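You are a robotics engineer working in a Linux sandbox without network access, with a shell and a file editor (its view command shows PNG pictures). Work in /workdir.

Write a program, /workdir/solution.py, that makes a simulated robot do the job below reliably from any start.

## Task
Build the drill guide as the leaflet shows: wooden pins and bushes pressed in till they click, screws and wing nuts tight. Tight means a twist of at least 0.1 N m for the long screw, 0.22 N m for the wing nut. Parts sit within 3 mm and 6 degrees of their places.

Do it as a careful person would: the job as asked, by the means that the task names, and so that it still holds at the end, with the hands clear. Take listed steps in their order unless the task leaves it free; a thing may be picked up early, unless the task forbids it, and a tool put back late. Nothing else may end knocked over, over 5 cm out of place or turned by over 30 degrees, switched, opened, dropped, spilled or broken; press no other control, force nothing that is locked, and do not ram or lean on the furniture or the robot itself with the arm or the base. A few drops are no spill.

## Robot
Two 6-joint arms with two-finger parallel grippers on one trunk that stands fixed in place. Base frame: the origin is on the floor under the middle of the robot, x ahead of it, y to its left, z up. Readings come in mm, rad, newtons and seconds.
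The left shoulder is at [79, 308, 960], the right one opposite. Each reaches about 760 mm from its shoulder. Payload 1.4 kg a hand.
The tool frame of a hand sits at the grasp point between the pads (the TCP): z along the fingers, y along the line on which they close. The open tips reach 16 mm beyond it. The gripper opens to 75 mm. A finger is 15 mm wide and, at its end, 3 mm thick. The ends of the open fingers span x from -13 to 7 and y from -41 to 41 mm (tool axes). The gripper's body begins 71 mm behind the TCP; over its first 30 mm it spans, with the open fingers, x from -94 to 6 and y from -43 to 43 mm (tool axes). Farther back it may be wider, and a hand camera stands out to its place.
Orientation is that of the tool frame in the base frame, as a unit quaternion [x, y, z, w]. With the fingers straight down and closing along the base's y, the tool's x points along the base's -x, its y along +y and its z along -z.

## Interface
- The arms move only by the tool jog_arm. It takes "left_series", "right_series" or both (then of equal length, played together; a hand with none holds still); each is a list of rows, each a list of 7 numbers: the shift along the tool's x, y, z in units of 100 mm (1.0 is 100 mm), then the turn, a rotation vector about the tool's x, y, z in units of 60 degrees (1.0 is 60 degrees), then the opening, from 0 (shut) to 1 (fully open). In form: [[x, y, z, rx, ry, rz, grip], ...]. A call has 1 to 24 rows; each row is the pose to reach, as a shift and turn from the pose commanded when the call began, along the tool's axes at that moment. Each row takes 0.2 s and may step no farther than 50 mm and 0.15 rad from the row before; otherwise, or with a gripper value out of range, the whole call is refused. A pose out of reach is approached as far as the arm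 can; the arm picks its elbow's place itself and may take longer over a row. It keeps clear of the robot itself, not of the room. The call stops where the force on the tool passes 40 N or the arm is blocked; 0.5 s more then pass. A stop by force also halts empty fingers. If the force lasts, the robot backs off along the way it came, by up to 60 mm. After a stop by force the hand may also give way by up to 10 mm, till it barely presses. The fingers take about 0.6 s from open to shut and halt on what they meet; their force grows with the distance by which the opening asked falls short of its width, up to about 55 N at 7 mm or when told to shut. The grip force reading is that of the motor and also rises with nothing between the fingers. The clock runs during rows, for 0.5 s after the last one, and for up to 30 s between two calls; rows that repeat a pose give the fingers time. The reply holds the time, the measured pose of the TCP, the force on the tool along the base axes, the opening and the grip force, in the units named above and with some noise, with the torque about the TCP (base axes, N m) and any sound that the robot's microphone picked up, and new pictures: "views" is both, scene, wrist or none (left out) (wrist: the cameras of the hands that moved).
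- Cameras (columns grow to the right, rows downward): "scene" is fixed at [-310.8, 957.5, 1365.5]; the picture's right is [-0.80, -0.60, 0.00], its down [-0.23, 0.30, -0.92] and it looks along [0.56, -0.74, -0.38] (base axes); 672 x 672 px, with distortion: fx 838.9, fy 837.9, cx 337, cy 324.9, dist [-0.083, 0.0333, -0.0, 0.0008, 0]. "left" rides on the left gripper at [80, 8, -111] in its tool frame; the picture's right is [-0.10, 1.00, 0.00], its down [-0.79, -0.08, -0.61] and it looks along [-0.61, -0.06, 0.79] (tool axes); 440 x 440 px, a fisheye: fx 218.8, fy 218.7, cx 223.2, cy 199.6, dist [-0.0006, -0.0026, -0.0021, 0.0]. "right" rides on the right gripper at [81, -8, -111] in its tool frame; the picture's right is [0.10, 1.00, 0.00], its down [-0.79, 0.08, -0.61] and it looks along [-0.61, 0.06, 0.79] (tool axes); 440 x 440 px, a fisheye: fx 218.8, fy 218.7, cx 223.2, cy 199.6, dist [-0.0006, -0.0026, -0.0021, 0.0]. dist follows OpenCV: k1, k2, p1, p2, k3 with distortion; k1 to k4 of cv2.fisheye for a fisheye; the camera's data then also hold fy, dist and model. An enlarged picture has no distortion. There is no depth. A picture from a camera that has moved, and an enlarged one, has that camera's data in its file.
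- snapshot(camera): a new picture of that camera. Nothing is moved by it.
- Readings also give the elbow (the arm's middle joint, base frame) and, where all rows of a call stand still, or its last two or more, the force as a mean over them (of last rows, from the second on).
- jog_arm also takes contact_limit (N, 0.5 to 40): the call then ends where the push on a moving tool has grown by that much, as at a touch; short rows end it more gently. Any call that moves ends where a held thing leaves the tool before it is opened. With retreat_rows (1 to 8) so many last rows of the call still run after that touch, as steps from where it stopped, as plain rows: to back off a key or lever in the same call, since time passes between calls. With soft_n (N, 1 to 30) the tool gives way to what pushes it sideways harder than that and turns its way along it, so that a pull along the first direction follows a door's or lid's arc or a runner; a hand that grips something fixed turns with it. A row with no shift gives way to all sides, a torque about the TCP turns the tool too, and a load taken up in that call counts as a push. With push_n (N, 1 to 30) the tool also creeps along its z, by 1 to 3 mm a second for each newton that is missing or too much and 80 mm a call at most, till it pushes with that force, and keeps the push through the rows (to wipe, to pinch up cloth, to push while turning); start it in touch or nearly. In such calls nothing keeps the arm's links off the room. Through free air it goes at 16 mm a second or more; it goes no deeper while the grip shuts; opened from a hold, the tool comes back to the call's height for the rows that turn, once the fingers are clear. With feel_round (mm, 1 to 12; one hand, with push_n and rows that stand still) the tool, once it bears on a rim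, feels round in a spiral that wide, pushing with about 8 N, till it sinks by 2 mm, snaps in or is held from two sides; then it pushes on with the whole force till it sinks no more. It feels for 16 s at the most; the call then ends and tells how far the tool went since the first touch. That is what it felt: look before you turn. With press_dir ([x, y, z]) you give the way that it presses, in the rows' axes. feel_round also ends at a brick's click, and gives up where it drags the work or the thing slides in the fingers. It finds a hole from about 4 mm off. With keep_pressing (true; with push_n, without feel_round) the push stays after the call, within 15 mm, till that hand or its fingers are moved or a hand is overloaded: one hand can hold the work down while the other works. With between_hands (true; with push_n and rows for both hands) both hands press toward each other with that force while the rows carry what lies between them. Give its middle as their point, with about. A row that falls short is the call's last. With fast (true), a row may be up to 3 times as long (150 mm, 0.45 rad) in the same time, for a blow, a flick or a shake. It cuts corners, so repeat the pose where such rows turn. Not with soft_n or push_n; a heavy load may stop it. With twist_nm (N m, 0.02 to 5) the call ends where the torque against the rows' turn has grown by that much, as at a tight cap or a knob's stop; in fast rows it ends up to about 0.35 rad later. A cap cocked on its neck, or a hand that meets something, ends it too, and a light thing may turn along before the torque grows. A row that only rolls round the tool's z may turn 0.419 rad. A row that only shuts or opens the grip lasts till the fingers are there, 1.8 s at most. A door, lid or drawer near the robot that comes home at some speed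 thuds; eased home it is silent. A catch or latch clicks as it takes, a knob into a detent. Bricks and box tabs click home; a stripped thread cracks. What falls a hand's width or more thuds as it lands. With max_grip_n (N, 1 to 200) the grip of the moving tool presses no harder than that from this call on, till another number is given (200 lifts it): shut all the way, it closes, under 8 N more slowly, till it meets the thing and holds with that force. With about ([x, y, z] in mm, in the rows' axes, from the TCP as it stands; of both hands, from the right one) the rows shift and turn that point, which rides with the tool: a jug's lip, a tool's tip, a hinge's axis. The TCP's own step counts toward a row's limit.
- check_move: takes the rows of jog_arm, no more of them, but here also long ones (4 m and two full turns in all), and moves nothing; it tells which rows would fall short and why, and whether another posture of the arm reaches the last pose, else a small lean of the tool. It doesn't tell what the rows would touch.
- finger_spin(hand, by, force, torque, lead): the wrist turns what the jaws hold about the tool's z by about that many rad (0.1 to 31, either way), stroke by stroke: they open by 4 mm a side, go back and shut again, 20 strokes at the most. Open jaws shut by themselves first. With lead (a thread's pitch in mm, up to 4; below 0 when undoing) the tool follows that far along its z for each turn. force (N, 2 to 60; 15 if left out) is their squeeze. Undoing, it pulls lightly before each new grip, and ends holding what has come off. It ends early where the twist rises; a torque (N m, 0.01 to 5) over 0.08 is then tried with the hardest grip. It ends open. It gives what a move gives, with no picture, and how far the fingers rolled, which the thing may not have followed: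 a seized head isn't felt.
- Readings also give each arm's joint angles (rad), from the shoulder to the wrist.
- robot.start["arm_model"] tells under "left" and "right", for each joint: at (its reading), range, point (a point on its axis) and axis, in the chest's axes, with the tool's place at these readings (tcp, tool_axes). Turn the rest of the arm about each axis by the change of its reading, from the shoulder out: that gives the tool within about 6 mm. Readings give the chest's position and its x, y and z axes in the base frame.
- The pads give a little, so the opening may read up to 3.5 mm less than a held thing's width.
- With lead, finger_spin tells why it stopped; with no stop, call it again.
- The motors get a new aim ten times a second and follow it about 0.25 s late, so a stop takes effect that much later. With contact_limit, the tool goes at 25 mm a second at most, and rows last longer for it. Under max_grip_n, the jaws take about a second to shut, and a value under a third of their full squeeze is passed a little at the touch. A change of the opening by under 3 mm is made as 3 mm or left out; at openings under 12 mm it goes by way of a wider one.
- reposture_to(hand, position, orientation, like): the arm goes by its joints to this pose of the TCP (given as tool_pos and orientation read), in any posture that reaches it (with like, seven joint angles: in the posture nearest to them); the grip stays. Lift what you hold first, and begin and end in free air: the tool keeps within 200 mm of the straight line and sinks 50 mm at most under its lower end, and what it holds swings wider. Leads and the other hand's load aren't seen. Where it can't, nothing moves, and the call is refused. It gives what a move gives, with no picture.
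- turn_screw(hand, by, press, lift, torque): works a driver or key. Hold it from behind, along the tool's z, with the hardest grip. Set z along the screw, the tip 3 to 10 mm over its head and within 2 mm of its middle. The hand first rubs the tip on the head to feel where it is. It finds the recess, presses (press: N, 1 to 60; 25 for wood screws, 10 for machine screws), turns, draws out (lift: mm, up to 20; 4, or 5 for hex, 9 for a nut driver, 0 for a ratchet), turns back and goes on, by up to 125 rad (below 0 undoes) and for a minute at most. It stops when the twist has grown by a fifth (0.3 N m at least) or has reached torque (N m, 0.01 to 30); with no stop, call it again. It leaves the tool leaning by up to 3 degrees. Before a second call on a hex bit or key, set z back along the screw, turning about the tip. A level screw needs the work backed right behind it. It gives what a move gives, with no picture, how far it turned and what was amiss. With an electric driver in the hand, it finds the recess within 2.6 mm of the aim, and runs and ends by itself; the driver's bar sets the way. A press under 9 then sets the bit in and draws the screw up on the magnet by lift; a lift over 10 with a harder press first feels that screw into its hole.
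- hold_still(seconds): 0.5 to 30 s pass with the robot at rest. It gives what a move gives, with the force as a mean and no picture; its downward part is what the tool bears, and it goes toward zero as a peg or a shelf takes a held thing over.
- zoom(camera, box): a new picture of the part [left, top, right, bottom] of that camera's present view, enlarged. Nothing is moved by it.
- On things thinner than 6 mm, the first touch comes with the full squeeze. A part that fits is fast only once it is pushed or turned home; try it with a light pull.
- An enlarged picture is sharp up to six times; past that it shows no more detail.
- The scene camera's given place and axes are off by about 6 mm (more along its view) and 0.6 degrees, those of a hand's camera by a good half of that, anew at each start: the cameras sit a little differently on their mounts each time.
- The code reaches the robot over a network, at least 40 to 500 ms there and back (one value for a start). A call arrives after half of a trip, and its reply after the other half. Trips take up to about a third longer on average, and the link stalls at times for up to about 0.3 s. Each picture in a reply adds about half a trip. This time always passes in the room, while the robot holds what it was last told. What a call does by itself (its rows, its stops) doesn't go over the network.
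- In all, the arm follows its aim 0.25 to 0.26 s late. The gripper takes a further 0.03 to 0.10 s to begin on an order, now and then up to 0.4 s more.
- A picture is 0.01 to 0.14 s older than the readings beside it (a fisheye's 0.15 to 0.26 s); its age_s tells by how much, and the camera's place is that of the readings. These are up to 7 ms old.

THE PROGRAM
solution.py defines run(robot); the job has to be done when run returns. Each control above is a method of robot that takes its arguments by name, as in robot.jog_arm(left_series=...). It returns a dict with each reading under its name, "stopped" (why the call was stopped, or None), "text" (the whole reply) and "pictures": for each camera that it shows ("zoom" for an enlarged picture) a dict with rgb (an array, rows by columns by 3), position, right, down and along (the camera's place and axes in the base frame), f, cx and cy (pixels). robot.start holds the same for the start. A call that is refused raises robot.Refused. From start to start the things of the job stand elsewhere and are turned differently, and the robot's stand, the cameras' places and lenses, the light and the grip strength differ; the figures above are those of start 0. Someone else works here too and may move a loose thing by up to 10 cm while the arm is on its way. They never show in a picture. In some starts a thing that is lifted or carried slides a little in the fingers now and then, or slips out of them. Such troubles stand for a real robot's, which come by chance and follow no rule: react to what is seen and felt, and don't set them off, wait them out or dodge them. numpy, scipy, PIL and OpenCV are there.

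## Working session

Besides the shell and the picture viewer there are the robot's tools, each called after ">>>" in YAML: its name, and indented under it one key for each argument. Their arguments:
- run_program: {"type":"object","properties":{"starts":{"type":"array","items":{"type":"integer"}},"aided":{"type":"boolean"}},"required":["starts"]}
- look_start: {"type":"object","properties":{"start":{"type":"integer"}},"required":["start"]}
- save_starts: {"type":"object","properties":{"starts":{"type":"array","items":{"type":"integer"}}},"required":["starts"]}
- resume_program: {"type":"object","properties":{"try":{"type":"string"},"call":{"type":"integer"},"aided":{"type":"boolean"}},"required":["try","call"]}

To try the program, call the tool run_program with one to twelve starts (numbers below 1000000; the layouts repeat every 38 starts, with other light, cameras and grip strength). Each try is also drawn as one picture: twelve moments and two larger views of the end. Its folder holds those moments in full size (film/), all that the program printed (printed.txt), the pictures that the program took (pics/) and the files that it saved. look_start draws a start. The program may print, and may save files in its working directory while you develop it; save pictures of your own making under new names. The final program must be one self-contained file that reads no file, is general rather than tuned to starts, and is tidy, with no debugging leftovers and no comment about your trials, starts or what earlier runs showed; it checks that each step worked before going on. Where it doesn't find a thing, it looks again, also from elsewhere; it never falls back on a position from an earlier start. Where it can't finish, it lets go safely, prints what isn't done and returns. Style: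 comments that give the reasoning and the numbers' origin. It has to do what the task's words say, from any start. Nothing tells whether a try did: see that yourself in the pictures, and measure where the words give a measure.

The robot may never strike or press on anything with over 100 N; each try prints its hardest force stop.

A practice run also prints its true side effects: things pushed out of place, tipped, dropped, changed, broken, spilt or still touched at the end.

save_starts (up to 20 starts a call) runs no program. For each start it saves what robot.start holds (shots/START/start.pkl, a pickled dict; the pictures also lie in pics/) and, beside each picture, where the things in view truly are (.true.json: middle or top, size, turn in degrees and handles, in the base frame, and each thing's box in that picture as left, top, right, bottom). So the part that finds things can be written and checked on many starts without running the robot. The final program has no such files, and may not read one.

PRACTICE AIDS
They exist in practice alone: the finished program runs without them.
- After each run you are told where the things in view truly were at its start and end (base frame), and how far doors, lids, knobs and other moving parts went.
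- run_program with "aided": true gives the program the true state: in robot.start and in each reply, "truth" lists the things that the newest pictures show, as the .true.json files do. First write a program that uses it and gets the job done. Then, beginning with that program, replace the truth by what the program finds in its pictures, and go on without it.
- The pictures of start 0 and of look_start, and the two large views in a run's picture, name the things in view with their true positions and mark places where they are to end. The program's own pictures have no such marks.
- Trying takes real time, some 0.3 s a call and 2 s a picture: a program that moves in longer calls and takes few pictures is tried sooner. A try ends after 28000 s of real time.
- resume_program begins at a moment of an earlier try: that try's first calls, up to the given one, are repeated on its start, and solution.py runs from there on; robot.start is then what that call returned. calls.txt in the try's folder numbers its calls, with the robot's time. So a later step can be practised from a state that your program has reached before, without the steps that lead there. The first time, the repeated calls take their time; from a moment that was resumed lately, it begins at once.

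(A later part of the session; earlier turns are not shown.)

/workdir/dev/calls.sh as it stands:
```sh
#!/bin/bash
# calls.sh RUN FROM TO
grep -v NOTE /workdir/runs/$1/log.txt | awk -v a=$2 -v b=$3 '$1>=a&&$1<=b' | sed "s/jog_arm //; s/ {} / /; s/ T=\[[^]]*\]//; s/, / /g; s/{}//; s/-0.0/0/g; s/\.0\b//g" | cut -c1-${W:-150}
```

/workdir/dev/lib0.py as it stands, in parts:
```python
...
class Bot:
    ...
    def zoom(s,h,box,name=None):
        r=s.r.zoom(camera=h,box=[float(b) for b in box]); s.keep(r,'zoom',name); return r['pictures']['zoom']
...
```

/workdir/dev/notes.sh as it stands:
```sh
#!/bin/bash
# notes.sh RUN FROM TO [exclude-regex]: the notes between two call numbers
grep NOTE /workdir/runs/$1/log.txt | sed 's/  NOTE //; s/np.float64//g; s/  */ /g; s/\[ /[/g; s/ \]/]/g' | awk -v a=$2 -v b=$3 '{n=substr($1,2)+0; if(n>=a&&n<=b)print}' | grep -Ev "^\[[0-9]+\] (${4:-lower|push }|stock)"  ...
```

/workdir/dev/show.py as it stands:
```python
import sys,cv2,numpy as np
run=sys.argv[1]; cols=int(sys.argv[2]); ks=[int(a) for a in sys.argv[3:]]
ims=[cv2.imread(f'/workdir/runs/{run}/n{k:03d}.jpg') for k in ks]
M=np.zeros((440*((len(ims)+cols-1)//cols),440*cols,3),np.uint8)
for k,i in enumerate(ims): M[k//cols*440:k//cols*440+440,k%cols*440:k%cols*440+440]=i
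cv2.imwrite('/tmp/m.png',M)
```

View /tmp/m.png

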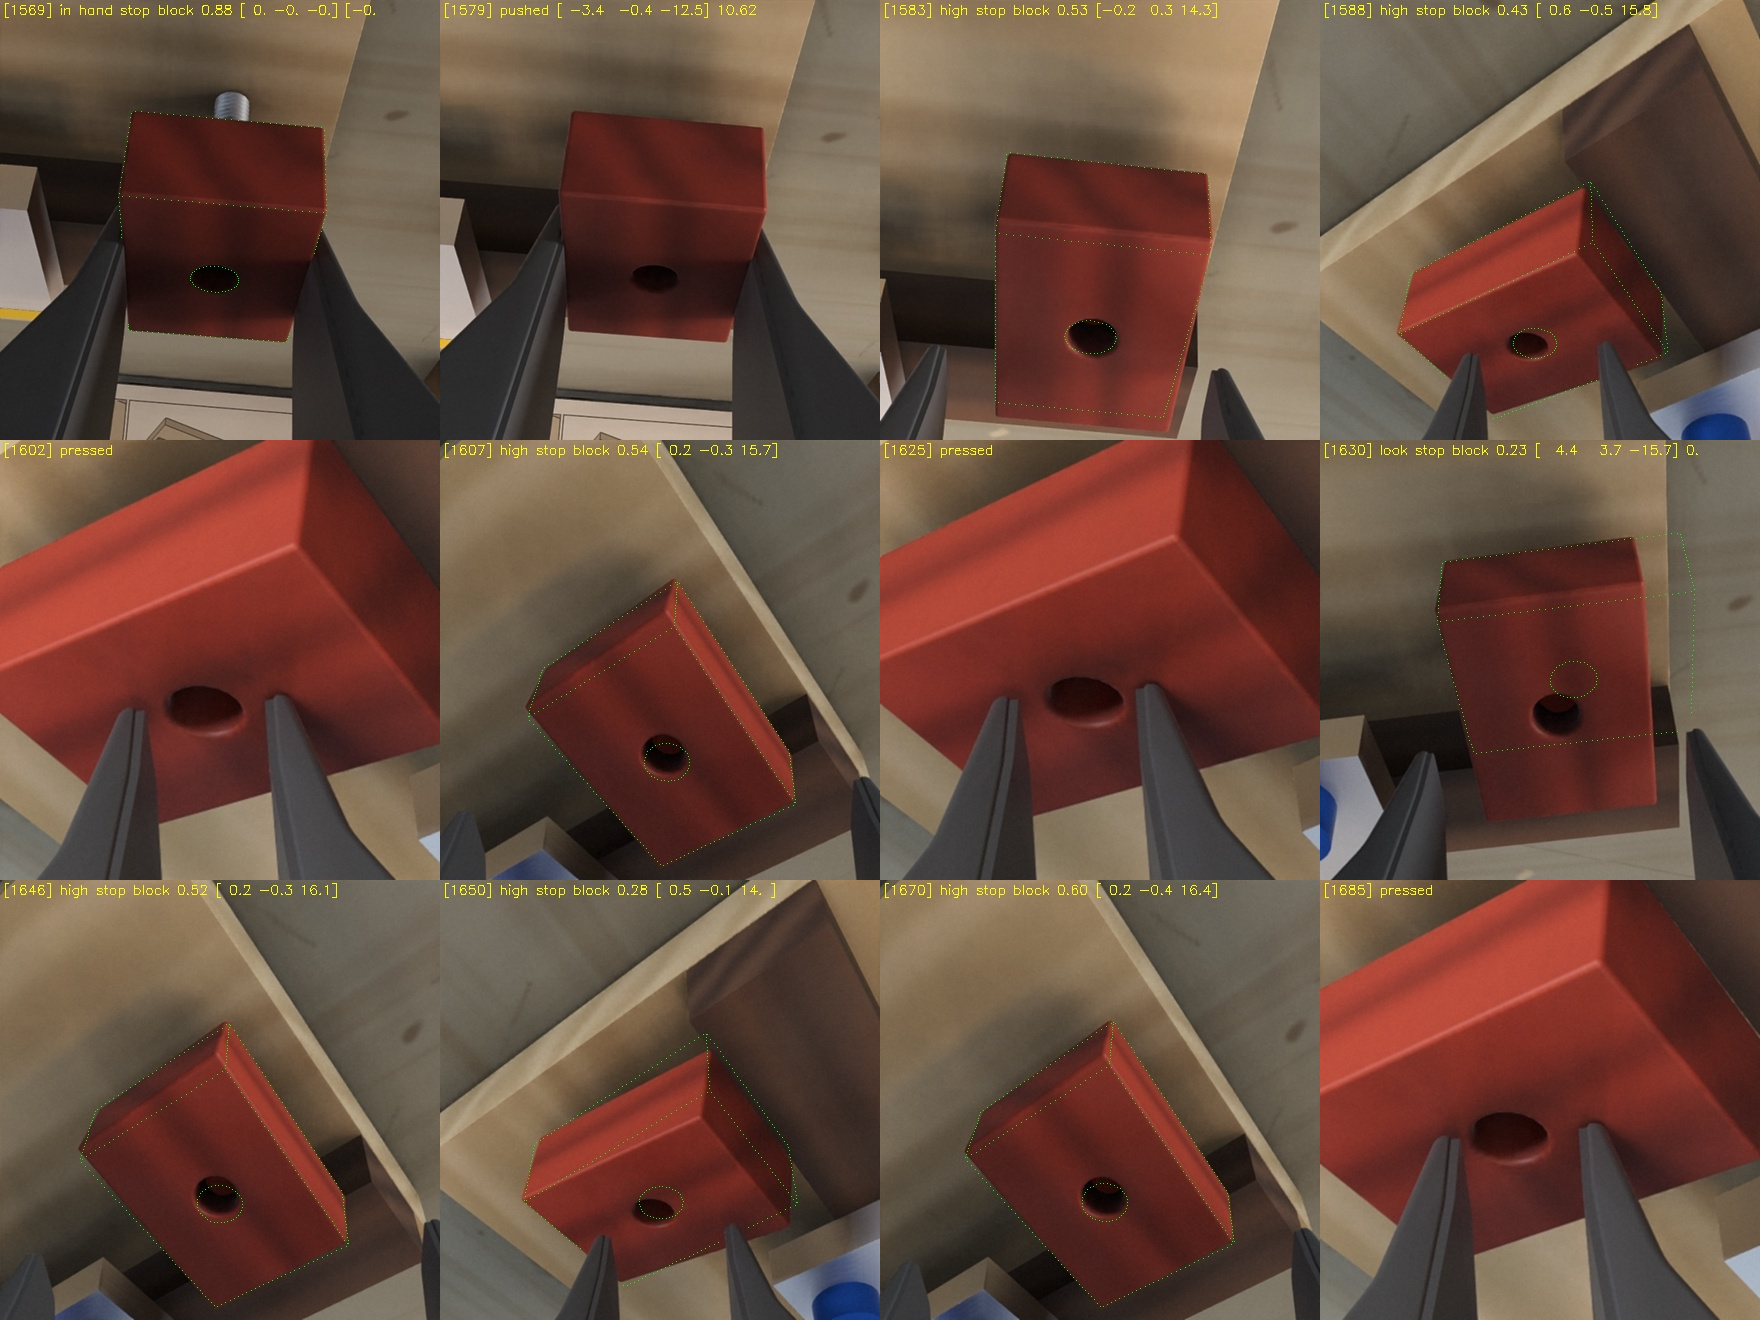

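```bash
cd /workdir && for s in 1 3 6 7 8 9 10 11 13 15 19; do echo -n "$s: "; grep NOTE runs/074_start$s/log.txt | awk '/DONE 12|FAILED 12/{f=1} /DONE 14|FAILED 14/{f=0} f' | grep -E "hop|pushed|wiggled|high" | awk '{ if($3=="high") printf "H%s ", $(NF-1); else {l=$0; sub(/^[^\]]*\][^\]]*\] */,"",l); split(l,a," "); printf "%s%s ", substr($3,1,1), a[1]}}' | cut -c1-250; echo; done;  grep NOTE runs/074_start3/log.txt | awk '/DONE 12|FAILED 12/{f=1} f' | grep -v -E "lower" | cut -c8-140 | head -40
```

```text
1: h8.47 p8.50 H13.7] H15.9] H13.4] H14.6] H13.7] H-0.9] h28.09 p28.12 H-0.6] 

3: h0.76 h-0.11 h-0.36 h-0.06 h0.36 h0.07 h0.69 h1.20 h29.41 p29.41 H-1.2] 

6: h0.28 h28.79 p28.53 H-0.6] h9.07 p8.97 H-0.6] 

7: h8.91 p9.02 H14.7] H] H] h8.90 p9.91 H4.5] H-0.3] H-0.3] 

8: h-0.20 h9.22 p10.62 H14.3] H15.8] H14.1] H15.7] H14.1] H14.2] H16.1] H15.9] H] H15.6] H16.4] H] H15.8] h1.19 h28.76 p28.58 H0.1] 

9: h28.38 p27.88 H-0.6] h28.57 p27.84 H-0.7] 

10: h-0.19 h27.89 p27.94 H-0.9] h9.07 p8.78 H-0.6] 

11: h27.89 p27.39 H-0.5] 

13: h-0.36 h28.15 p28.53 H-0.1] h-0.24 h27.94 p28.05 H-0.7] 

15: h0.75 h28.73 p29.88 H-0.3] h28.33 p28.18 H-1.3] 

19: h-0.26 h-0.33 h0.03 h28.15 p28.28 H1.6] H0.3] H0.2] h0.11 h28.55 p27.94 H-0.7] 

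[1572] DONE 12 blue bush t=3437 cpu=376
[1572] plan stop block [ 407.3 -351.5  752. ] 0 [(6.7, 'r', 39, True)]
[1576] look stop block 0.83 [-1.8 -3.3  0. ] 0.00 #291
[1586] grip 35.30 36 [-0.4  0.5  1.1] [-0.1 -0.   0.2]
[1592] in hand stop block 0.60 [ 2.5 -0.9  0.7] [0.6 1.  0.2] #292
[1592] work stop block 0.65 [-0.1  1.3  0. ] -3.40 #293
[1600] felt 0.23 3.10
[1602] in hand stop block 0.60 [-0.2 -0.   0. ] [-0.  0. -0.] #294
[1602] work stop block 0.75 [2.4 0.7 0. ] -3.23 #295
[1612] hop [-0.8  1.7 -1.3] 0.76 [0. 0. 0.] [ 0.3  0.4 -0. ]
[1614] in hand stop block 0.61 [ 0.3 -0.   0. ] [-0.1  0.  -0. ] #296
[1614] work stop block 0.70 [ 2.2 -1.1  0. ] -3.61 #297
[1622] hop [ 1.3 -0.8 -0.5] -0.11 [ 0.  -0.4  0. ] [-0.1  1.4 -0. ]
[1624] in hand stop block 0.61 [ 0.3  0.1 -0. ] [-0.1  0.   0. ] #298
[1624] work stop block 0.72 [2.1 1.2 0. ] -3.30 #299
[1632] hop [ 0.4  0.5 -0.2] -0.36 [-0.4 -0.4 -0. ] [ 0.7  1.2 -0. ]
[1634] in hand stop block 0.61 [-0.5 -0.  -0. ] [-0.   0.1  0. ] #300
[1634] work stop block 0.69 [ 0.8 -0.1  0. ] -3.03 #301
[1643] hop [-1.1 -1.2 -0.9] -0.06 [-0.8 -0.8 -0. ] [1.1 1.7 0. ]
[1645] in hand stop block 0.60 [0.1 0.  0. ] [-0.1  0.   0.1] #302
[1645] work stop block 0.64 [0.6 0.6 0. ] -2.60 #303
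[1653] hop [-1.3  0.  -0.9] 0.36 [-0.8  0.   0. ] [0.9 1.5 0. ]
[1655] in hand stop block 0.60 [-0.6 -0.  -0. ] [-0.1  0.2 -0.1] #304
[1655] work stop block 0.71 [ 0.5 -1.1  0. ] -2.38 #305
[1663] hop [-0.2  0.2 -0.8] 0.07 [1.2 0.8 0. ] [0.6 1.5 0. ]
[1667] in hand stop block 0.75 [ 5.1  0.6 -1.1] [-0.1 -0.3 -0.3] #306
[1667] work stop block 0.77 [-5.9 -2.2  0. ] -3.63 #307
[1675] felt 0.63 2.40
[1677] in hand stop block 0.76 [ 0. -0. -0.] [-0.1  0.   0.1] #308
[1677] work stop block 0.80 [-3.   2.2  0. ] -3.24 #309
[1682] hop [ 0.2 -0.3 -1.5] 0.69 [0. 0. 0.] [-0.2  1.1  0. ]
[1684] in hand stop block 0.74 [ 0.1  0.1 -0. ] [-0.   0.   0.2] #310
[1684] work stop block 0.67 [ 1.8 -0.   0. ] -3.40 #311
[1696] hop [ 2.6  1.2 -1.9] 1.20 [1.6 1.2 0. ] [-0.1  0.9  0. ]
[1698] in hand stop block 0.73 [0.6 0.  0. ] [ 0.  -0.1 -0. ] #312
[1698] work stop block 0.80 [-0.4 -1.   0. ] -3.29 #313
[1710] hop [ -0.8  -1.9 -29.7] 29.41 [ 0.4 -2.   0. ] [0.5 1.  0. ]
[1711] pushed [ -0.8  -1.9 -29.7] 29.41 #314
[1714] work stop block 0.53 [2.2 0.4 0. ] -2.89 #315
[1714] high stop block 0.94 [-1.  -0.7 -1.2] #316
```

```bash
cd /workdir && dev/notes.sh 074_start3 440 900 'lower|slide|stroke' | cut -c1-140 | head -70
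```

```text
[443] grip 49.80 50 [0. -0.3 0.7] [1.1 0.1 1.4]
[446] in hand plate 0.88 [0.2 -0.6 0.3] [-0.2 -0.1 -0.4] #59
[446] work plate 0.79 [0.5 -1. 0.] -0.17 #60
[457] hop [-0.2 -0.8 -13.] 12.39 [0. 0. 0.] [0.4 0.3 -0.]
[458] pushed [-0.2 -0.8 -13.] 12.39 #61
[462] work plate 0.76 [-0.6 1. 0.] -0.01 #62
[462] high plate 0.85 [-0.5 -0. 0.1] #63
[462] DONE 3 plate t=921 cpu=69
[462] plan screw [448.6 136. 748.8] 79 [(50.0, 'l', -9, True), (24.8, 'l', 21, False)]
[466] look screw 0.69 [0.1 0.4 -2.1] 85.19 #64
[471] grip 3.40 6 [0.8 0.7 0.4] [-0.5 -0.5 0.1]
[475] in hand screw 0.41 [-3.9 -4. -2.6] [0.2 -0.2 -0.] #65
[485] plan screw [419.5 -113.8 767.8] 86 [(7.6, 'l', 51, True)]
[488] look screw 0.85 [1.1 2.4 0.2] 85.58 #66
[495] grip 2.80 6 [0.1 0.2 0.1] [-2.1 -1.1 -0.9]
[500] in hand screw 0.96 [0.1 -0.1 -6.5] [0.2 -0.7 -0.] #67
[500] work screw 0.87 [-0.8 -2. 0.] 0.56 #68
[508] felt 4.12 2.40
[510] in hand screw 0.98 [-0. -0.4 -0.] [0. -0.1 0.] #69
[510] work screw 0.97 [0.8 1.9 0.] 0.80 #70
[520] hop [-0.2 0.2 -15.9] 15.94 [0. 0. 0.] [0.4 -0.2 -0.]
[521] pushed [-0.2 0.2 -15.9] 15.94 #71
[524] work screw 0.80 [-1.1 -1.7 0.] 0.57 #72
[524] high screw 0.26 [0. -0.1 17.6] #73
[526] work screw 0.92 [0.7 0.3 0.] 0.90 #74
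[526] high screw 0.31 [-0.3 0.1 0.8] #75
[528] work screw 0.94 [0.5 -0.6 0.] 0.81 #76
[528] high screw 0.26 [0.2 -0.5 8.3] #77
[530] work screw 0.86 [0.5 2.9 0.] 1.12 #78
[530] high screw 0.24 [-0.1 -0.2 1.2] #79
[530] TROUBLE the screw is not in its seat
[541] seek 0.63 0.63 [-1.5 -1.6 0.] 0.07 #80
[546] work screw 0.90 [-0.9 -2.1 0.] 1.11 #81
[546] high screw 0.32 [-0.6 -0.1 1.1] #82
[551] look screw 0.46 [-5. 8. 1.7] 54.03 #83
[551] plan screw [475.8 -191.7 809.7] 54 [(19.8, 'r', -3, True), (25.3, 'r', 33, False)]
[553] look screw 0.39 [6.2 -4.1 -3.6] 105.75 #84
[553] plan screw [482. -195.8 806.2] 106 [(8.7, 'l', 63, True), (24.9, 'r', 27, False)]
[558] look screw 0.53 [3.6 2.7 -2.1] 99.10 #85
[558] plan screw [485.6 -193.1 804.] 99 [(24.9, 'r', 3, False)]
[563] look screw 0.41 [-5.6 6. 4.9] 57.06 #86
[563] plan screw [480.1 -187.1 809.] 57 [(24.5, 'r', -3, True), (25.2, 'r', 27, False)]
[566] look screw 0.44 [8.6 3.9 -1.] 60.75 #87
[566] plan screw [488.7 -183.2 807.9] 61 [(34.8, 'r', 3, True), (25.0, 'r', 27, False)]
[569] look screw 0.36 [16.5 -0.6 -2.9] 70.50 #88
[569] plan screw [505.2 -183.8 805.] 70 [(5.2, 'l', 48, True)]
[573] look screw 0.33 [-11.3 2.8 -0.1] 70.75 #89
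[573] TROUBLE the screw is not where it was seen
[584] seek 0.50 0.50 [-0.9 1.2 -0.1] 0.39 #90
[586] look screw 0.41 [3.5 1.1 -0.6] 68.43 #91
[586] plan screw [482. -204.6 805.7] 68 [(6.1, 'r', 33, True)]
[588] look screw 0.33 [18.4 9.6 -0.7] 70.77 #92
[588] TROUBLE the screw is not where it was seen
[596] seek 0.63 0.63 [0.6 1.8 -0.7] -0.05 #93
[600] look screw 0.41 [-3.1 1.8 -0.4] 86.03 #94
[600] plan screw [500.1 -18.6 799.8] 86 [(6.6, 'l', 63, True)]
[603] look screw 0.47 [-11.7 -1.9 0.3] 87.26 #95
[603] plan screw [488.4 -20.5 800.1] 87 [(24.7, 'l', 15, False)]
[606] look screw 0.42 [8. -1. 5.5] 68.51 #96
[606] plan screw [496.4 -21.5 805.6] 69 [(6.1, 'r', 33, True)]
[611] look screw 0.39 [1.8 7.1 -1.] 101.06 #97
[611] plan screw [498.2 -14.4 804.7] 101 [(10.5, 'r', 54, True), (25.0, 'r', 33, False)]
[613] look screw 0.54 [4.3 6.3 -0.2] 100.32 #98
[613] plan screw [502.5 -8.1 804.5] 100 [(8.3, 'l', 57, True), (24.8, 'l', 21, False)]
[618] look screw 0.49 [8.2 2. -0.3] 99.31 #99
[618] plan screw [510.7 -6. 804.1] 99 [(10.5, 'r', 54, True), (25.3, 'l', 3, False)]
[623] look screw -1.77 [12. 74.4 -12.6] 99.66 #100
[623] TROUBLE the screw is not where it was seen
[634] seek 0.63 0.64 [-0.5 0.2 -0.2] -0.12 #101
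[636] look screw 0.41 [6.1 0. -5.9] 82.15 #102
```

```bash
cd /workdir && python dev/show.py 074_start3 4 67 71 73 75 77 79 82 83 85 94 292 306; grep NOTE runs/074_start3/log.txt | awk '/DONE 13|FAILED 13/{f=1} f' | grep -v -E "lower" | cut -c8-140 | head -16
```

```text
[1714] DONE 13 stop block t=3646 cpu=380
[1714] plan stop block [ 362.3 -519.1  752. ] 0 [(1.5, 'r', 33, True)]
[1719] look stop block 0.84 [-2.2 -0.1  0. ] 0.00 #317
[1728] grip 30.20 36 [0.3 0.1 1. ] [-0.2 -0.3  0.3]
[1730] plan stop block [ 360.1 -519.2  752. ] 0 [(3.0, 'r', 33, True)]
[1732] look stop block 0.23 [1.  9.3 0. ] 0.00 #318
[1732] TROUBLE the stop block is not where it was seen
[1812] TROUBLE the stop block is nowhere to be seen
[1882] TROUBLE no stop block is to be seen
[1952] TROUBLE no stop block is to be seen
[2022] TROUBLE no stop block is to be seen
[2022] FAILED 14 stop block
[2022] CAP
[2024] END t=4424 cpu=405
```

View /tmp/m.png

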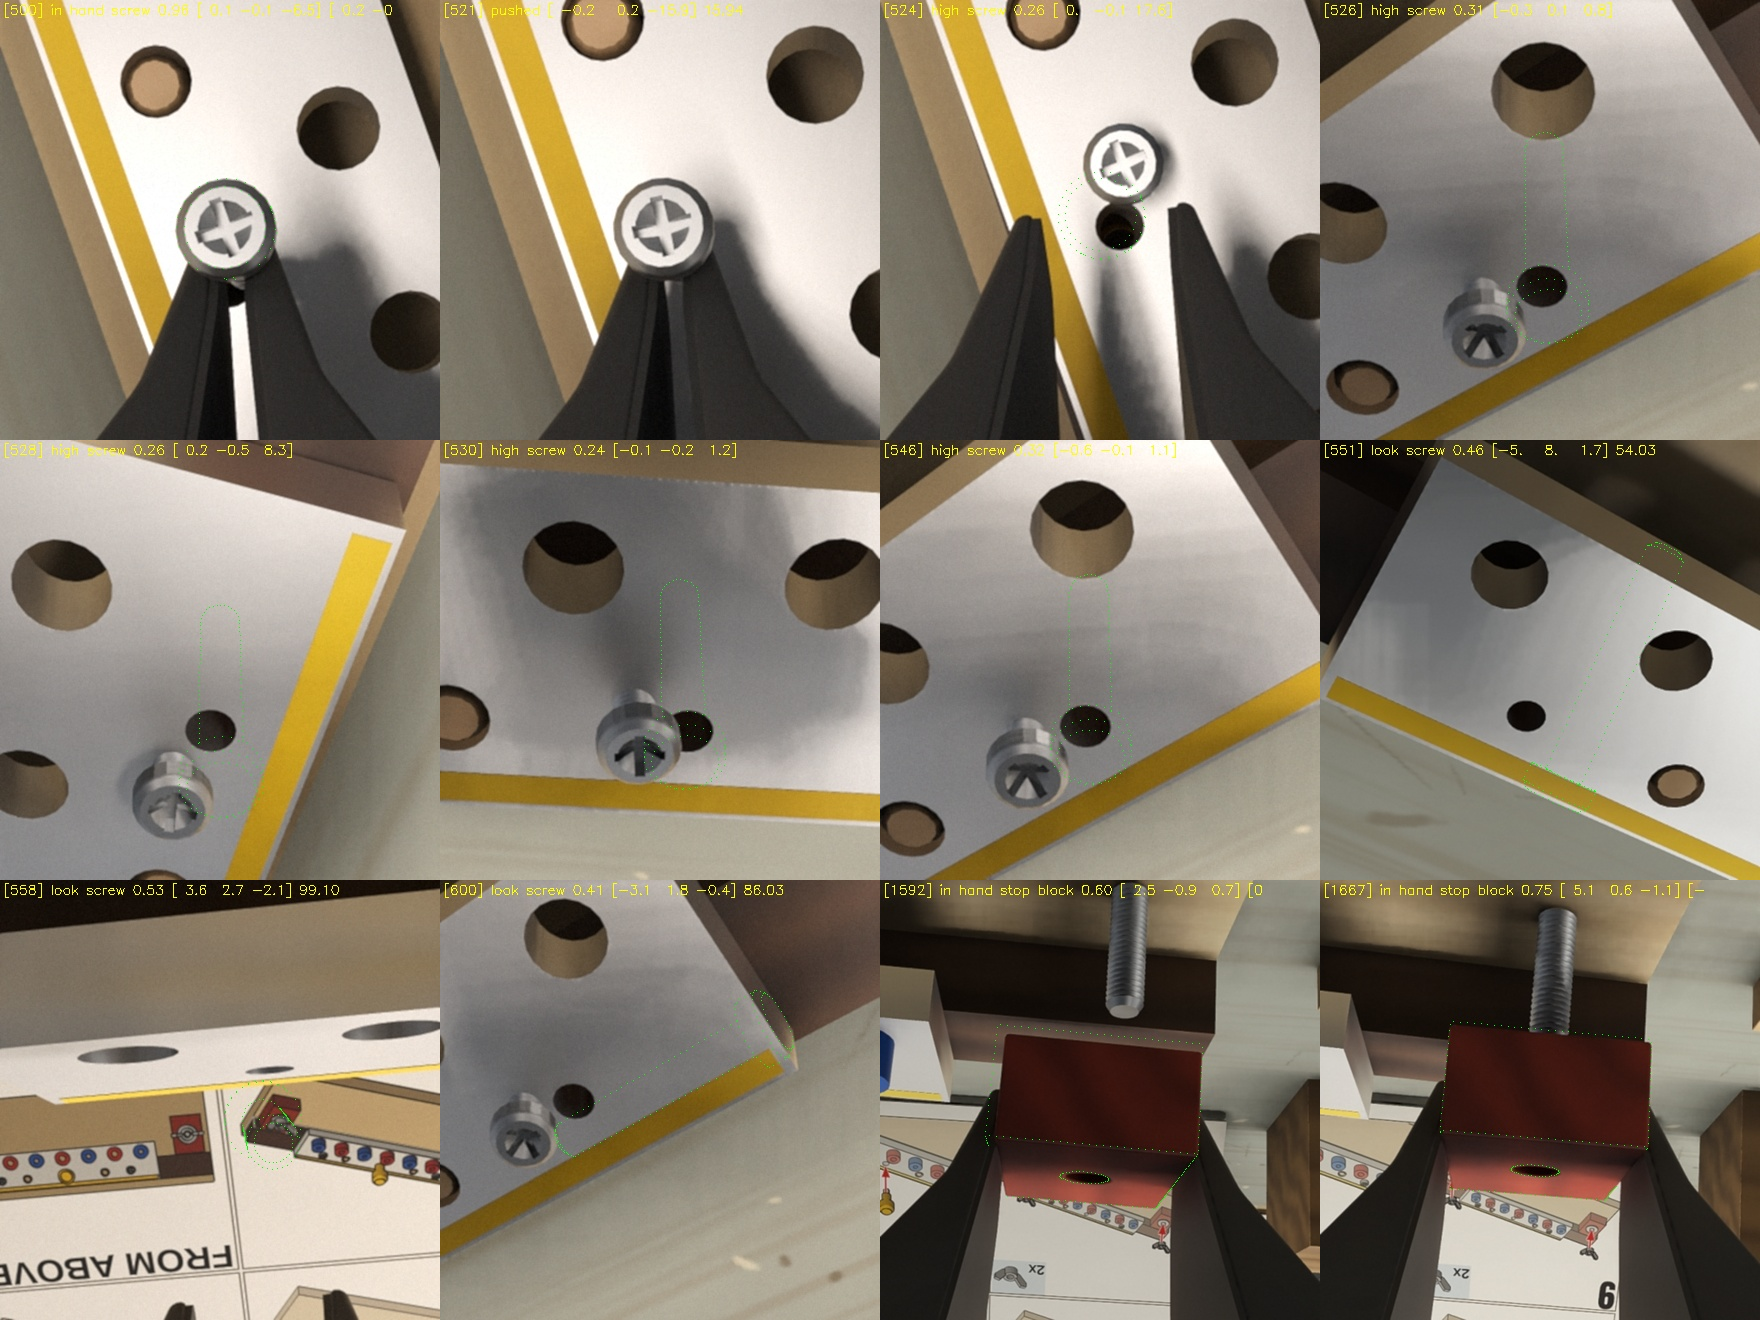

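```bash
cd /workdir && dev/notes.sh 074_start10 470 700 'lower|slide' | cut -c1-120 | grep -v -E "plan" | head -36; echo; dev/notes.sh 074_start13 700 930 'lower|slide' | cut -c1-120 | grep -v -E "plan" | head -56
```

```text
[473] work plate 0.67 [0.2 1.1 0.] 0.92 #62
[473] high plate 0.83 [-0.4 -1. -0.2] #63
[473] DONE 3 plate t=760 cpu=77
[476] look screw 0.79 [-2.7 -4.5 0.] 84.86 #64
[485] grip 3.00 6 [-0.9 -0.1 0.5] [-2.6 0.4 -0.3]
[490] in hand screw 0.96 [0.3 -0.3 -8.2] [0.4 -3.4 -0.] #65
[490] work screw 0.86 [-0.1 -1.9 0.] 0.91 #66
[496] felt 2.74 2.40
[498] in hand screw 0.95 [-0.1 -0.1 0.] [0.1 0. -0.1] #67
[498] work screw 0.97 [0. -0.2 0.] 0.89 #68
[507] hop [0. 0. -13.5] 12.86 [0. 0. 0.] [0.5 0.2 -0.]
[510] pushed [-0.4 0.5 -15.5] 13.73 #69
[514] work screw 0.98 [-0.4 0.4 0.] 0.94 #70
[514] high screw 0.00 [0. 0. -2.] #71
[516] work screw 0.92 [0.9 0.8 -0.] 0.61 #72
[516] high screw 0.33 [-0.2 0.1 1.3] #73
[518] work screw 0.91 [0.4 -0.7 0.] 0.66 #74
[518] high screw 0.28 [0.1 0.4 17.4] #75
[520] work screw 0.96 [-0.9 3. 0.] 0.95 #76
[520] high screw 0.17 [0.1 0. 6.5] #77
[520] TROUBLE the screw is not in its seat
[528] seek 0.72 0.72 [-0.1 -1. -0.5] 1.05 #78
[530] work screw 0.91 [0.2 -0.2 -0.] 0.99 #79
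[530] high screw 0.33 [-0.3 0. 1.5] #80
[532] look screw 0.37 [-5.5 5.4 -7.] 80.40 #81
[534] look screw 0.50 [2.3 9.8 2.7] 100.56 #82
[536] look screw 0.41 [10.1 0.2 -0.8] 98.06 #83
[538] look screw 0.50 [2.8 -7.4 1.] 101.21 #84
[540] look screw 0.34 [0.8 -11.7 -4.7] 85.53 #85
[542] look screw 0.49 [-6.7 -4.1 3.6] 97.88 #86
[545] look screw 0.50 [-3. -0.2 0.4] 99.10 #87
[549] look screw 0.55 [2.2 4.9 0.4] 100.42 #88
[551] look screw 0.51 [7.5 3.3 -3.9] 83.94 #89
[553] look screw 0.52 [-0. 7.4 -0.2] 84.65 #90
[565] grip 0.00 6 [-2.1 0.4 -6.3] [-0. 0.3 -0.5]
[569] look screw 0.49 [-0.4 4.7 0.3] 83.70 #91

[706] grip 9.70 11 [-0.3 1.1 2.3] [0.7 0.2 0.1]
[710] in hand screw 0.33 [1.5 -0.8 3.4] [1.2 0.4 0.] #85
[722] look screw 0.67 [0.1 -1.7 -0.1] 86.12 #86
[725] look screw 0.85 [1.2 -0.8 0.3] 85.38 #87
[732] grip 3.00 6 [-1. 0.7 0.6] [0.5 0.1 0.4]
[735] in hand screw 0.85 [1.3 1.2 -1.8] [0.2 -0.7 0.] #88
[749] look screw 0.83 [-0.8 -0.9 0.1] 85.75 #89
[754] grip 3.20 6 [0.6 0.4 -0.5] [0.1 0.2 0.2]
[759] in hand screw 0.94 [0.1 0.2 -1.2] [-0.6 -0. -0.1] #90
[759] work screw 0.86 [0.5 -1.7 0.] 0.09 #91
[768] felt 3.81 2.40
[770] in hand screw 0.94 [0.1 0. -0.] [-0. -0. 0.] #92
[770] work screw 0.87 [0.9 -0.2 0.] 0.32 #93
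[779] hop [-0. -0.1 -16.2] 15.99 [0. 0. 0.] [0.5 0.2 -0.]
[780] pushed [-0. -0.1 -16.2] 15.99 #94
[783] work screw 0.95 [-5.8 -0.1 0.] -0.52 #95
[783] high screw 0.16 [-0. 0.1 20.3] #96
[785] work screw 0.73 [-1. -3.9 0.] -0.98 #97
[785] high screw 0.29 [-0.3 0.6 15.4] #98
[787] work screw 0.84 [-0.1 -0.9 0.] -1.19 #99
[787] high screw 0.58 [-0.9 -0.4 13.3] #100
[790] work screw 0.62 [-2.7 3.4 0.] -1.01 #101
[790] high screw 0.14 [-0.1 -0.4 0.9] #102
[799] stroke 0.00 3 [0. 0. 0.] [2.8 0.3 -0.7] [14.2 5.5 2.8] 0.00 True
[801] TROUBLE the screw is not home
[803] work screw 0.79 [-1.8 -5.9 0.] -2.59 #103
[803] high screw 0.24 [0.1 -0.2 17.1] #104
[805] work screw 0.89 [1. -2.7 0.] -3.00 #105
[805] high screw 0.47 [-0. -0.4 15.5] #106
[807] work screw 0.68 [-1.6 2.9 0.] -3.02 #107
[807] high screw 0.17 [-0. 0. 1.1] #108
[817] stroke 0.00 2 [0. 0. 0.] [2.7 1.9 -0.1] [3.4 6.7 -0.9] 0.40 True
[819] TROUBLE the screw is not home
[821] work screw 0.90 [-2.2 -5.4 0.] -4.23 #109
[821] high screw 0.21 [-0. 0.1 15.4] #110
[823] work screw 0.96 [0.5 -1.7 0.] -4.32 #111
[823] high screw 0.35 [-0.1 0. 15.6] #112
[826] work screw 0.70 [-2.9 2.5 -0.] -4.58 #113
[826] high screw 0.21 [-0.1 -0.9 -1.2] #114
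[835] stroke 0.00 5 [0. 0. 0.] [1.4 0.3 -0.7] [9.4 2.4 0.2] 0.30 True
[837] TROUBLE the screw is not home
[840] work screw 0.93 [-2.4 -6.8 -0.] -6.38 #115
[840] high screw 0.18 [0.5 0.2 1.2] #116
[842] work screw 0.93 [-0.2 -1.6 -0.] -6.64 #117
[842] high screw 0.26 [0.2 0.5 7.6] #118
[844] work screw 0.94 [0.6 3.1 0.] -6.31 #119
[844] high screw 0.20 [0. -0. 29.1] #120
[844] TROUBLE the screw is not in its seat
[852] seek 0.67 0.67 [-0.3 -2. -0.8] -6.46 #121
[854] work screw 0.91 [-0.3 -2. 0.] -6.32 #122
[854] high screw 0.24 [0.2 0.2 5.4] #123
[859] look screw 0.48 [-5.4 2.5 -0.4] 68.49 #124
[861] look screw 0.41 [1.8 -1.2 -4.1] 80.95 #125
[863] look screw 0.43 [-3.1 2. 4.1] 68.19 #126
[868] look screw 0.36 [9.5 -4.5 -3.5] 93.70 #127
[870] look screw 0.49 [10.1 0.7 3.] 69.80 #128
```

```bash
cd /workdir && python dev/show.py 074_start10 4 69 71 73 75 && cp /tmp/m.png /tmp/m1.png && python dev/show.py 074_start13 4 94 96 98 100 102 106 112 123 && python -c "
import cv2,numpy as np
cv2.imwrite('/tmp/m.png',np.vstack([cv2.imread('/tmp/m1.png'),cv2.imread('/tmp/m.png')]))"; W=140 dev/calls.sh 074_start13 778 783;  W=140 dev/calls.sh 074_start3 520 524
```

```text
778 r n=2 [-2.5 -0.1 4.3 -0.1 0 0 0] -> t=1334.5 p=[537 -76.1 813.6] F=[-1.4 -1 0.7] w=3.2/55.1 {"right joints allow a turn about the tool's
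779 r n=2 [-1.1 -0.1 1.8 0 0 0 0] -> t=1335.5 p=[537.4 -76 812] F=[-2 -0.9 0.8] w=3.2/54.7 {"right joints allow a turn about the tool's z of
780 zoom r
781 r n=3 [0 0 0 0 0 0 15.2] -> t=1336.9 p=[537.1 -75.6 810] F=[2.3 2.4 0.8] w=15.1/0 {"right joints allow a turn about the tool's z of": [0
782 r n=8 [12.7 0 -23.9 0.6 0.1 0 15.2] -> t=1339.1 p=[536 -75.3 829.1] F=[0.4 0.2 -1.4] w=15.1/0 {"right joints allow a turn about the tool
783 zoom r
520 l n=2 [-2.6 -0.5 3.5 0.1 0 0 0] -> t=1035.3 p=[499.6 75.9 814.1] F=[2.8 -0.8 0.5] w=2.8/59 {"left joints allow a turn about the tool's z
521 zoom l
522 l n=3 [0 0 0 0 0 0 14.8] -> t=1037.7 p=[499.8 76.5 813.2] F=[-1.7 -0.4 1.1] w=14.8/0.2 {"left joints allow a turn about the tool's z of"
523 l n=8 [17.7 -0.1 -22.3 -0.1 0.3 0.1 14.8] -> t=1040.2 p=[497.8 76.1 834.3] F=[-0.1 -0.7 -1] w=14.8/0.1 {"left joints allow a turn about 
524 zoom l
```

View /tmp/m.png

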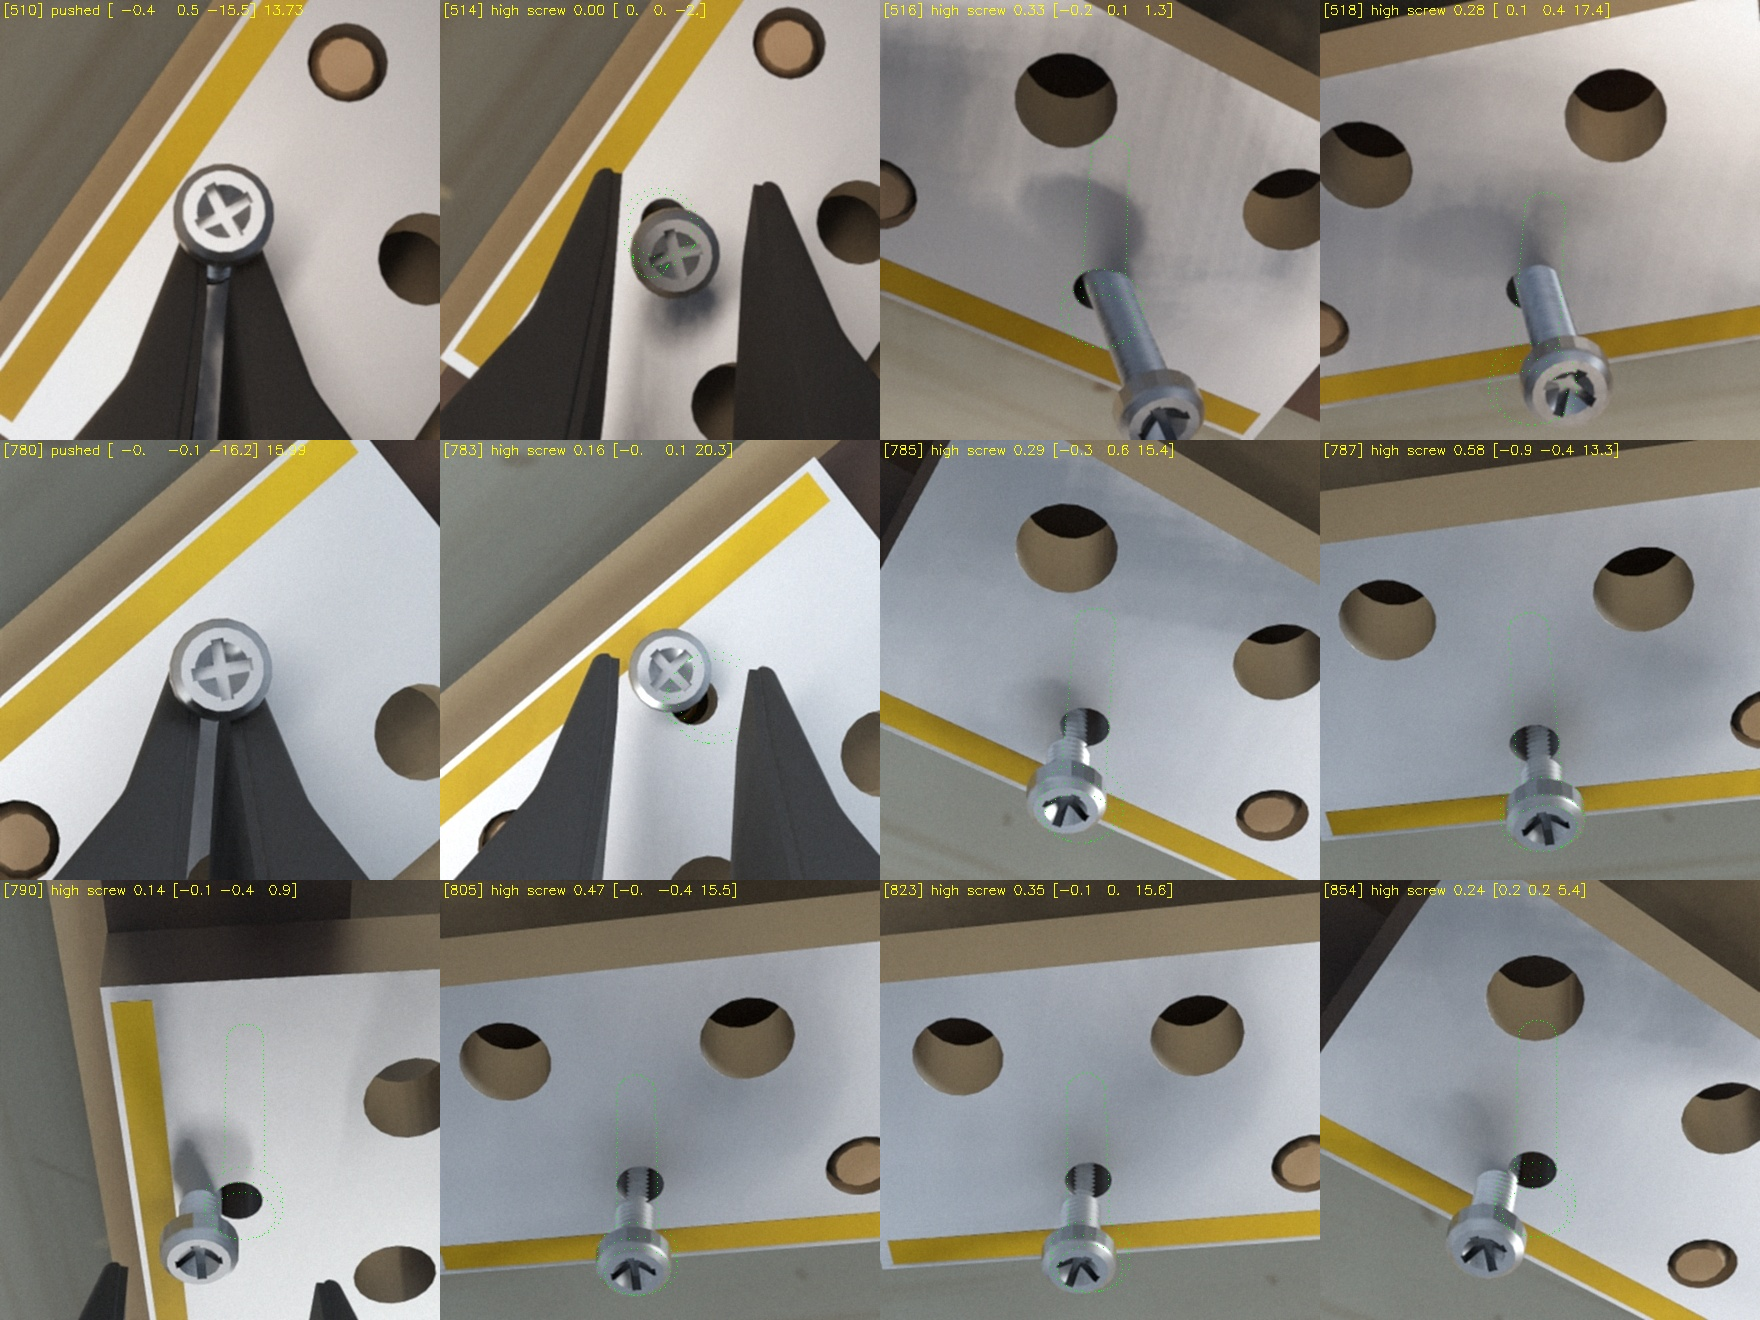

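```bash
cd /workdir && grep -E "^(521|524) " runs/074_start3/log.txt | cut -c1-200; grep -E "^(510|780) " runs/074_start10/log.txt runs/074_start13/log.txt | cut -c1-200; sed -n 519,524p runs/074_start3/calls.txt; cp solution.py /tmp/solution_trial.py; cat solution.py
cat > solution.py <<'E'
import cv2, numpy as np
def run(robot):
    hand='left'; ims=[]
    def shot(t):
        p=robot.zoom(camera=hand,box=[165,130,285,250])['pictures']['zoom']['rgb']; p=cv2.resize(np.ascontiguousarray(p[...,::-1]),(440,440))
        cv2.putText(p,t,(5,20),0,0.6,(0,255,255),2); ims.append(p)
    def jog(rows,**k):
        r=robot.jog_arm(**{hand+'_series':rows},**k); print(r[hand+'_tool_pos'],r[hand+'_gripper_width'],r[hand+'_contact_force'],r.get('heard'))
    shot('before')
    jog([[0,0,0,0,0,0,14.8/75]]*3); shot('open')
    jog([[0,0,0,0,0,0,14.8/75]]*3); shot('wait')
    jog([[.177*i/6,0,-.223*i/6,0,0,0,14.8/75] for i in range(1,7)]); shot('up')
    cv2.imwrite('sheet.png',np.hstack(ims))
E
```

```text
521 zoom l
524 zoom l
runs/074_start10/log.txt:510 zoom r
runs/074_start10/log.txt:780 jog_arm r n=3 [0.0, 0.0, 0.0, 0.0, 0.0, 0.0, 0.0] {} -> t=1558.0 p=[499.0, -114.1, 810.7] F=[0.3, -0.2, 2.4] T=[0.04, -0.01, -0.02] w=9.3/52.9 {"right joints allow a turn 
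runs/074_start13/log.txt:510 jog_arm r n=8 [-4.2, 0.2, -23.9, 0.2, 0.1, 0.1, 26.0] {} -> t=838.1 p=[497.1, -162.1, 807.1] F=[-0.1, 1.2, -1.0] T=[-0.01, -0.03, -0.01] w=26.2/0.0 {"right joints allow a 
runs/074_start13/log.txt:780 zoom r
519 1034.0 s jog_arm
520 1035.3 s jog_arm
521 1035.7 s zoom
522 1037.7 s jog_arm
523 1040.2 s jog_arm
524 1040.6 s zoom
import sys; sys.path.insert(0,'/workdir/dev')
from ex import *
def run(robot):
    s=start_number(); print('start',s,os.getcwd())
    trial(robot,before=washer_flat if s in (1,7,15) else None)
```

>>> resume_program:
  try: "074_start3"
  call: 521

```text
start 3: the program ran to its end; ended at 1044 s after 7 calls; force stops 1, the hardest at 50 N; side effects: none; picture: runs/075_start3/film.png
truly, at the start (base frame, mm): guide fence middle [449.0, -36.0, 752.0], turned 92.0 degrees; bush plate middle [385.0, -12.0, 748.0], turned -90.0 degrees; stop block middle [363.0, -418.0, 752.0], turned -135.0 degrees; wide washer middle [475.0, -262.0, 753.0], turned -90.0 degrees; stop block middle [408.0, -252.0, 752.0], turned -101.0 degrees; wide washer middle [475.0, -322.0, 753.0], turned -90.0 degrees; index pin middle [353.0, 220.0, 762.0], turned -94.0 degrees; blue drill bush middle [384.0, 445.0, 741.0], turned -77.0 degrees; red drill bush middle [447.0, 179.0, 752.0], turned 77.0 degrees; blue drill bush middle [352.0, 393.0, 752.0], turned -114.0 degrees; red drill bush middle [589.0, 236.0, 752.0], turned 49.0 degrees; blue drill bush middle [573.0, 387.0, 752.0], turned -48.0 degrees; red drill bush middle [332.0, 99.0, 752.0], turned -138.0 degrees; blue drill bush middle [366.0, 332.0, 752.0], turned -34.0 degrees; locating pin middle [525.0, 388.0, 764.0], turned -90.0 degrees; long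 screw middle [567.0, 272.0, 746.0], turned 174.0 degrees
truly, at the end (base frame, mm): guide fence middle [498.0, -13.0, 773.0], turned 90.0 degrees; bush plate middle [488.0, -13.0, 789.0], turned -89.0 degrees; stop block middle [363.0, -418.0, 752.0], turned -134.0 degrees; wide washer middle [475.0, -262.0, 753.0], turned -90.0 degrees; stop block middle [408.0, -252.0, 752.0], turned -101.0 degrees; wide washer middle [475.0, -322.0, 753.0], turned -90.0 degrees; index pin middle [353.0, 220.0, 762.0], turned -94.0 degrees; blue drill bush middle [384.0, 446.0, 741.0], turned -77.0 degrees; red drill bush middle [497.0, -401.0, 752.0], turned 25.0 degrees; blue drill bush middle [352.0, 393.0, 752.0], turned -113.0 degrees; blue drill bush middle [573.0, 387.0, 752.0], turned -48.0 degrees; red drill bush middle [420.0, -350.0, 752.0], turned -152.0 degrees; blue drill bush middle [366.0, 332.0, 752.0], turned -34.0 degrees; locating pin middle [498.0, -61.0, 773.0], turned -118.0 degrees; long screw middle [567.0, 272.0, 746.0], turned 174.0 degrees; wing nut middle [596.0, -399.0, 750.0], turned -153.0 degrees
[499.6, 76.6, 812.4] 14.8 [-2.2, 0.7, -0.1] None
[499.6, 76.6, 812.4] 14.8 [-2.5, 0.1, -0.2] None
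[497.2, 75.8, 833.7] 14.8 [2.0, 0.4, -1.0] None
```

```bash
cd /workdir && ls runs/075_start3 && cp runs/075_start3/sheet.png /tmp/m.png
```

```text
calls.txt
film
film.png
pics
printed.txt
sheet.png
solution.py
```

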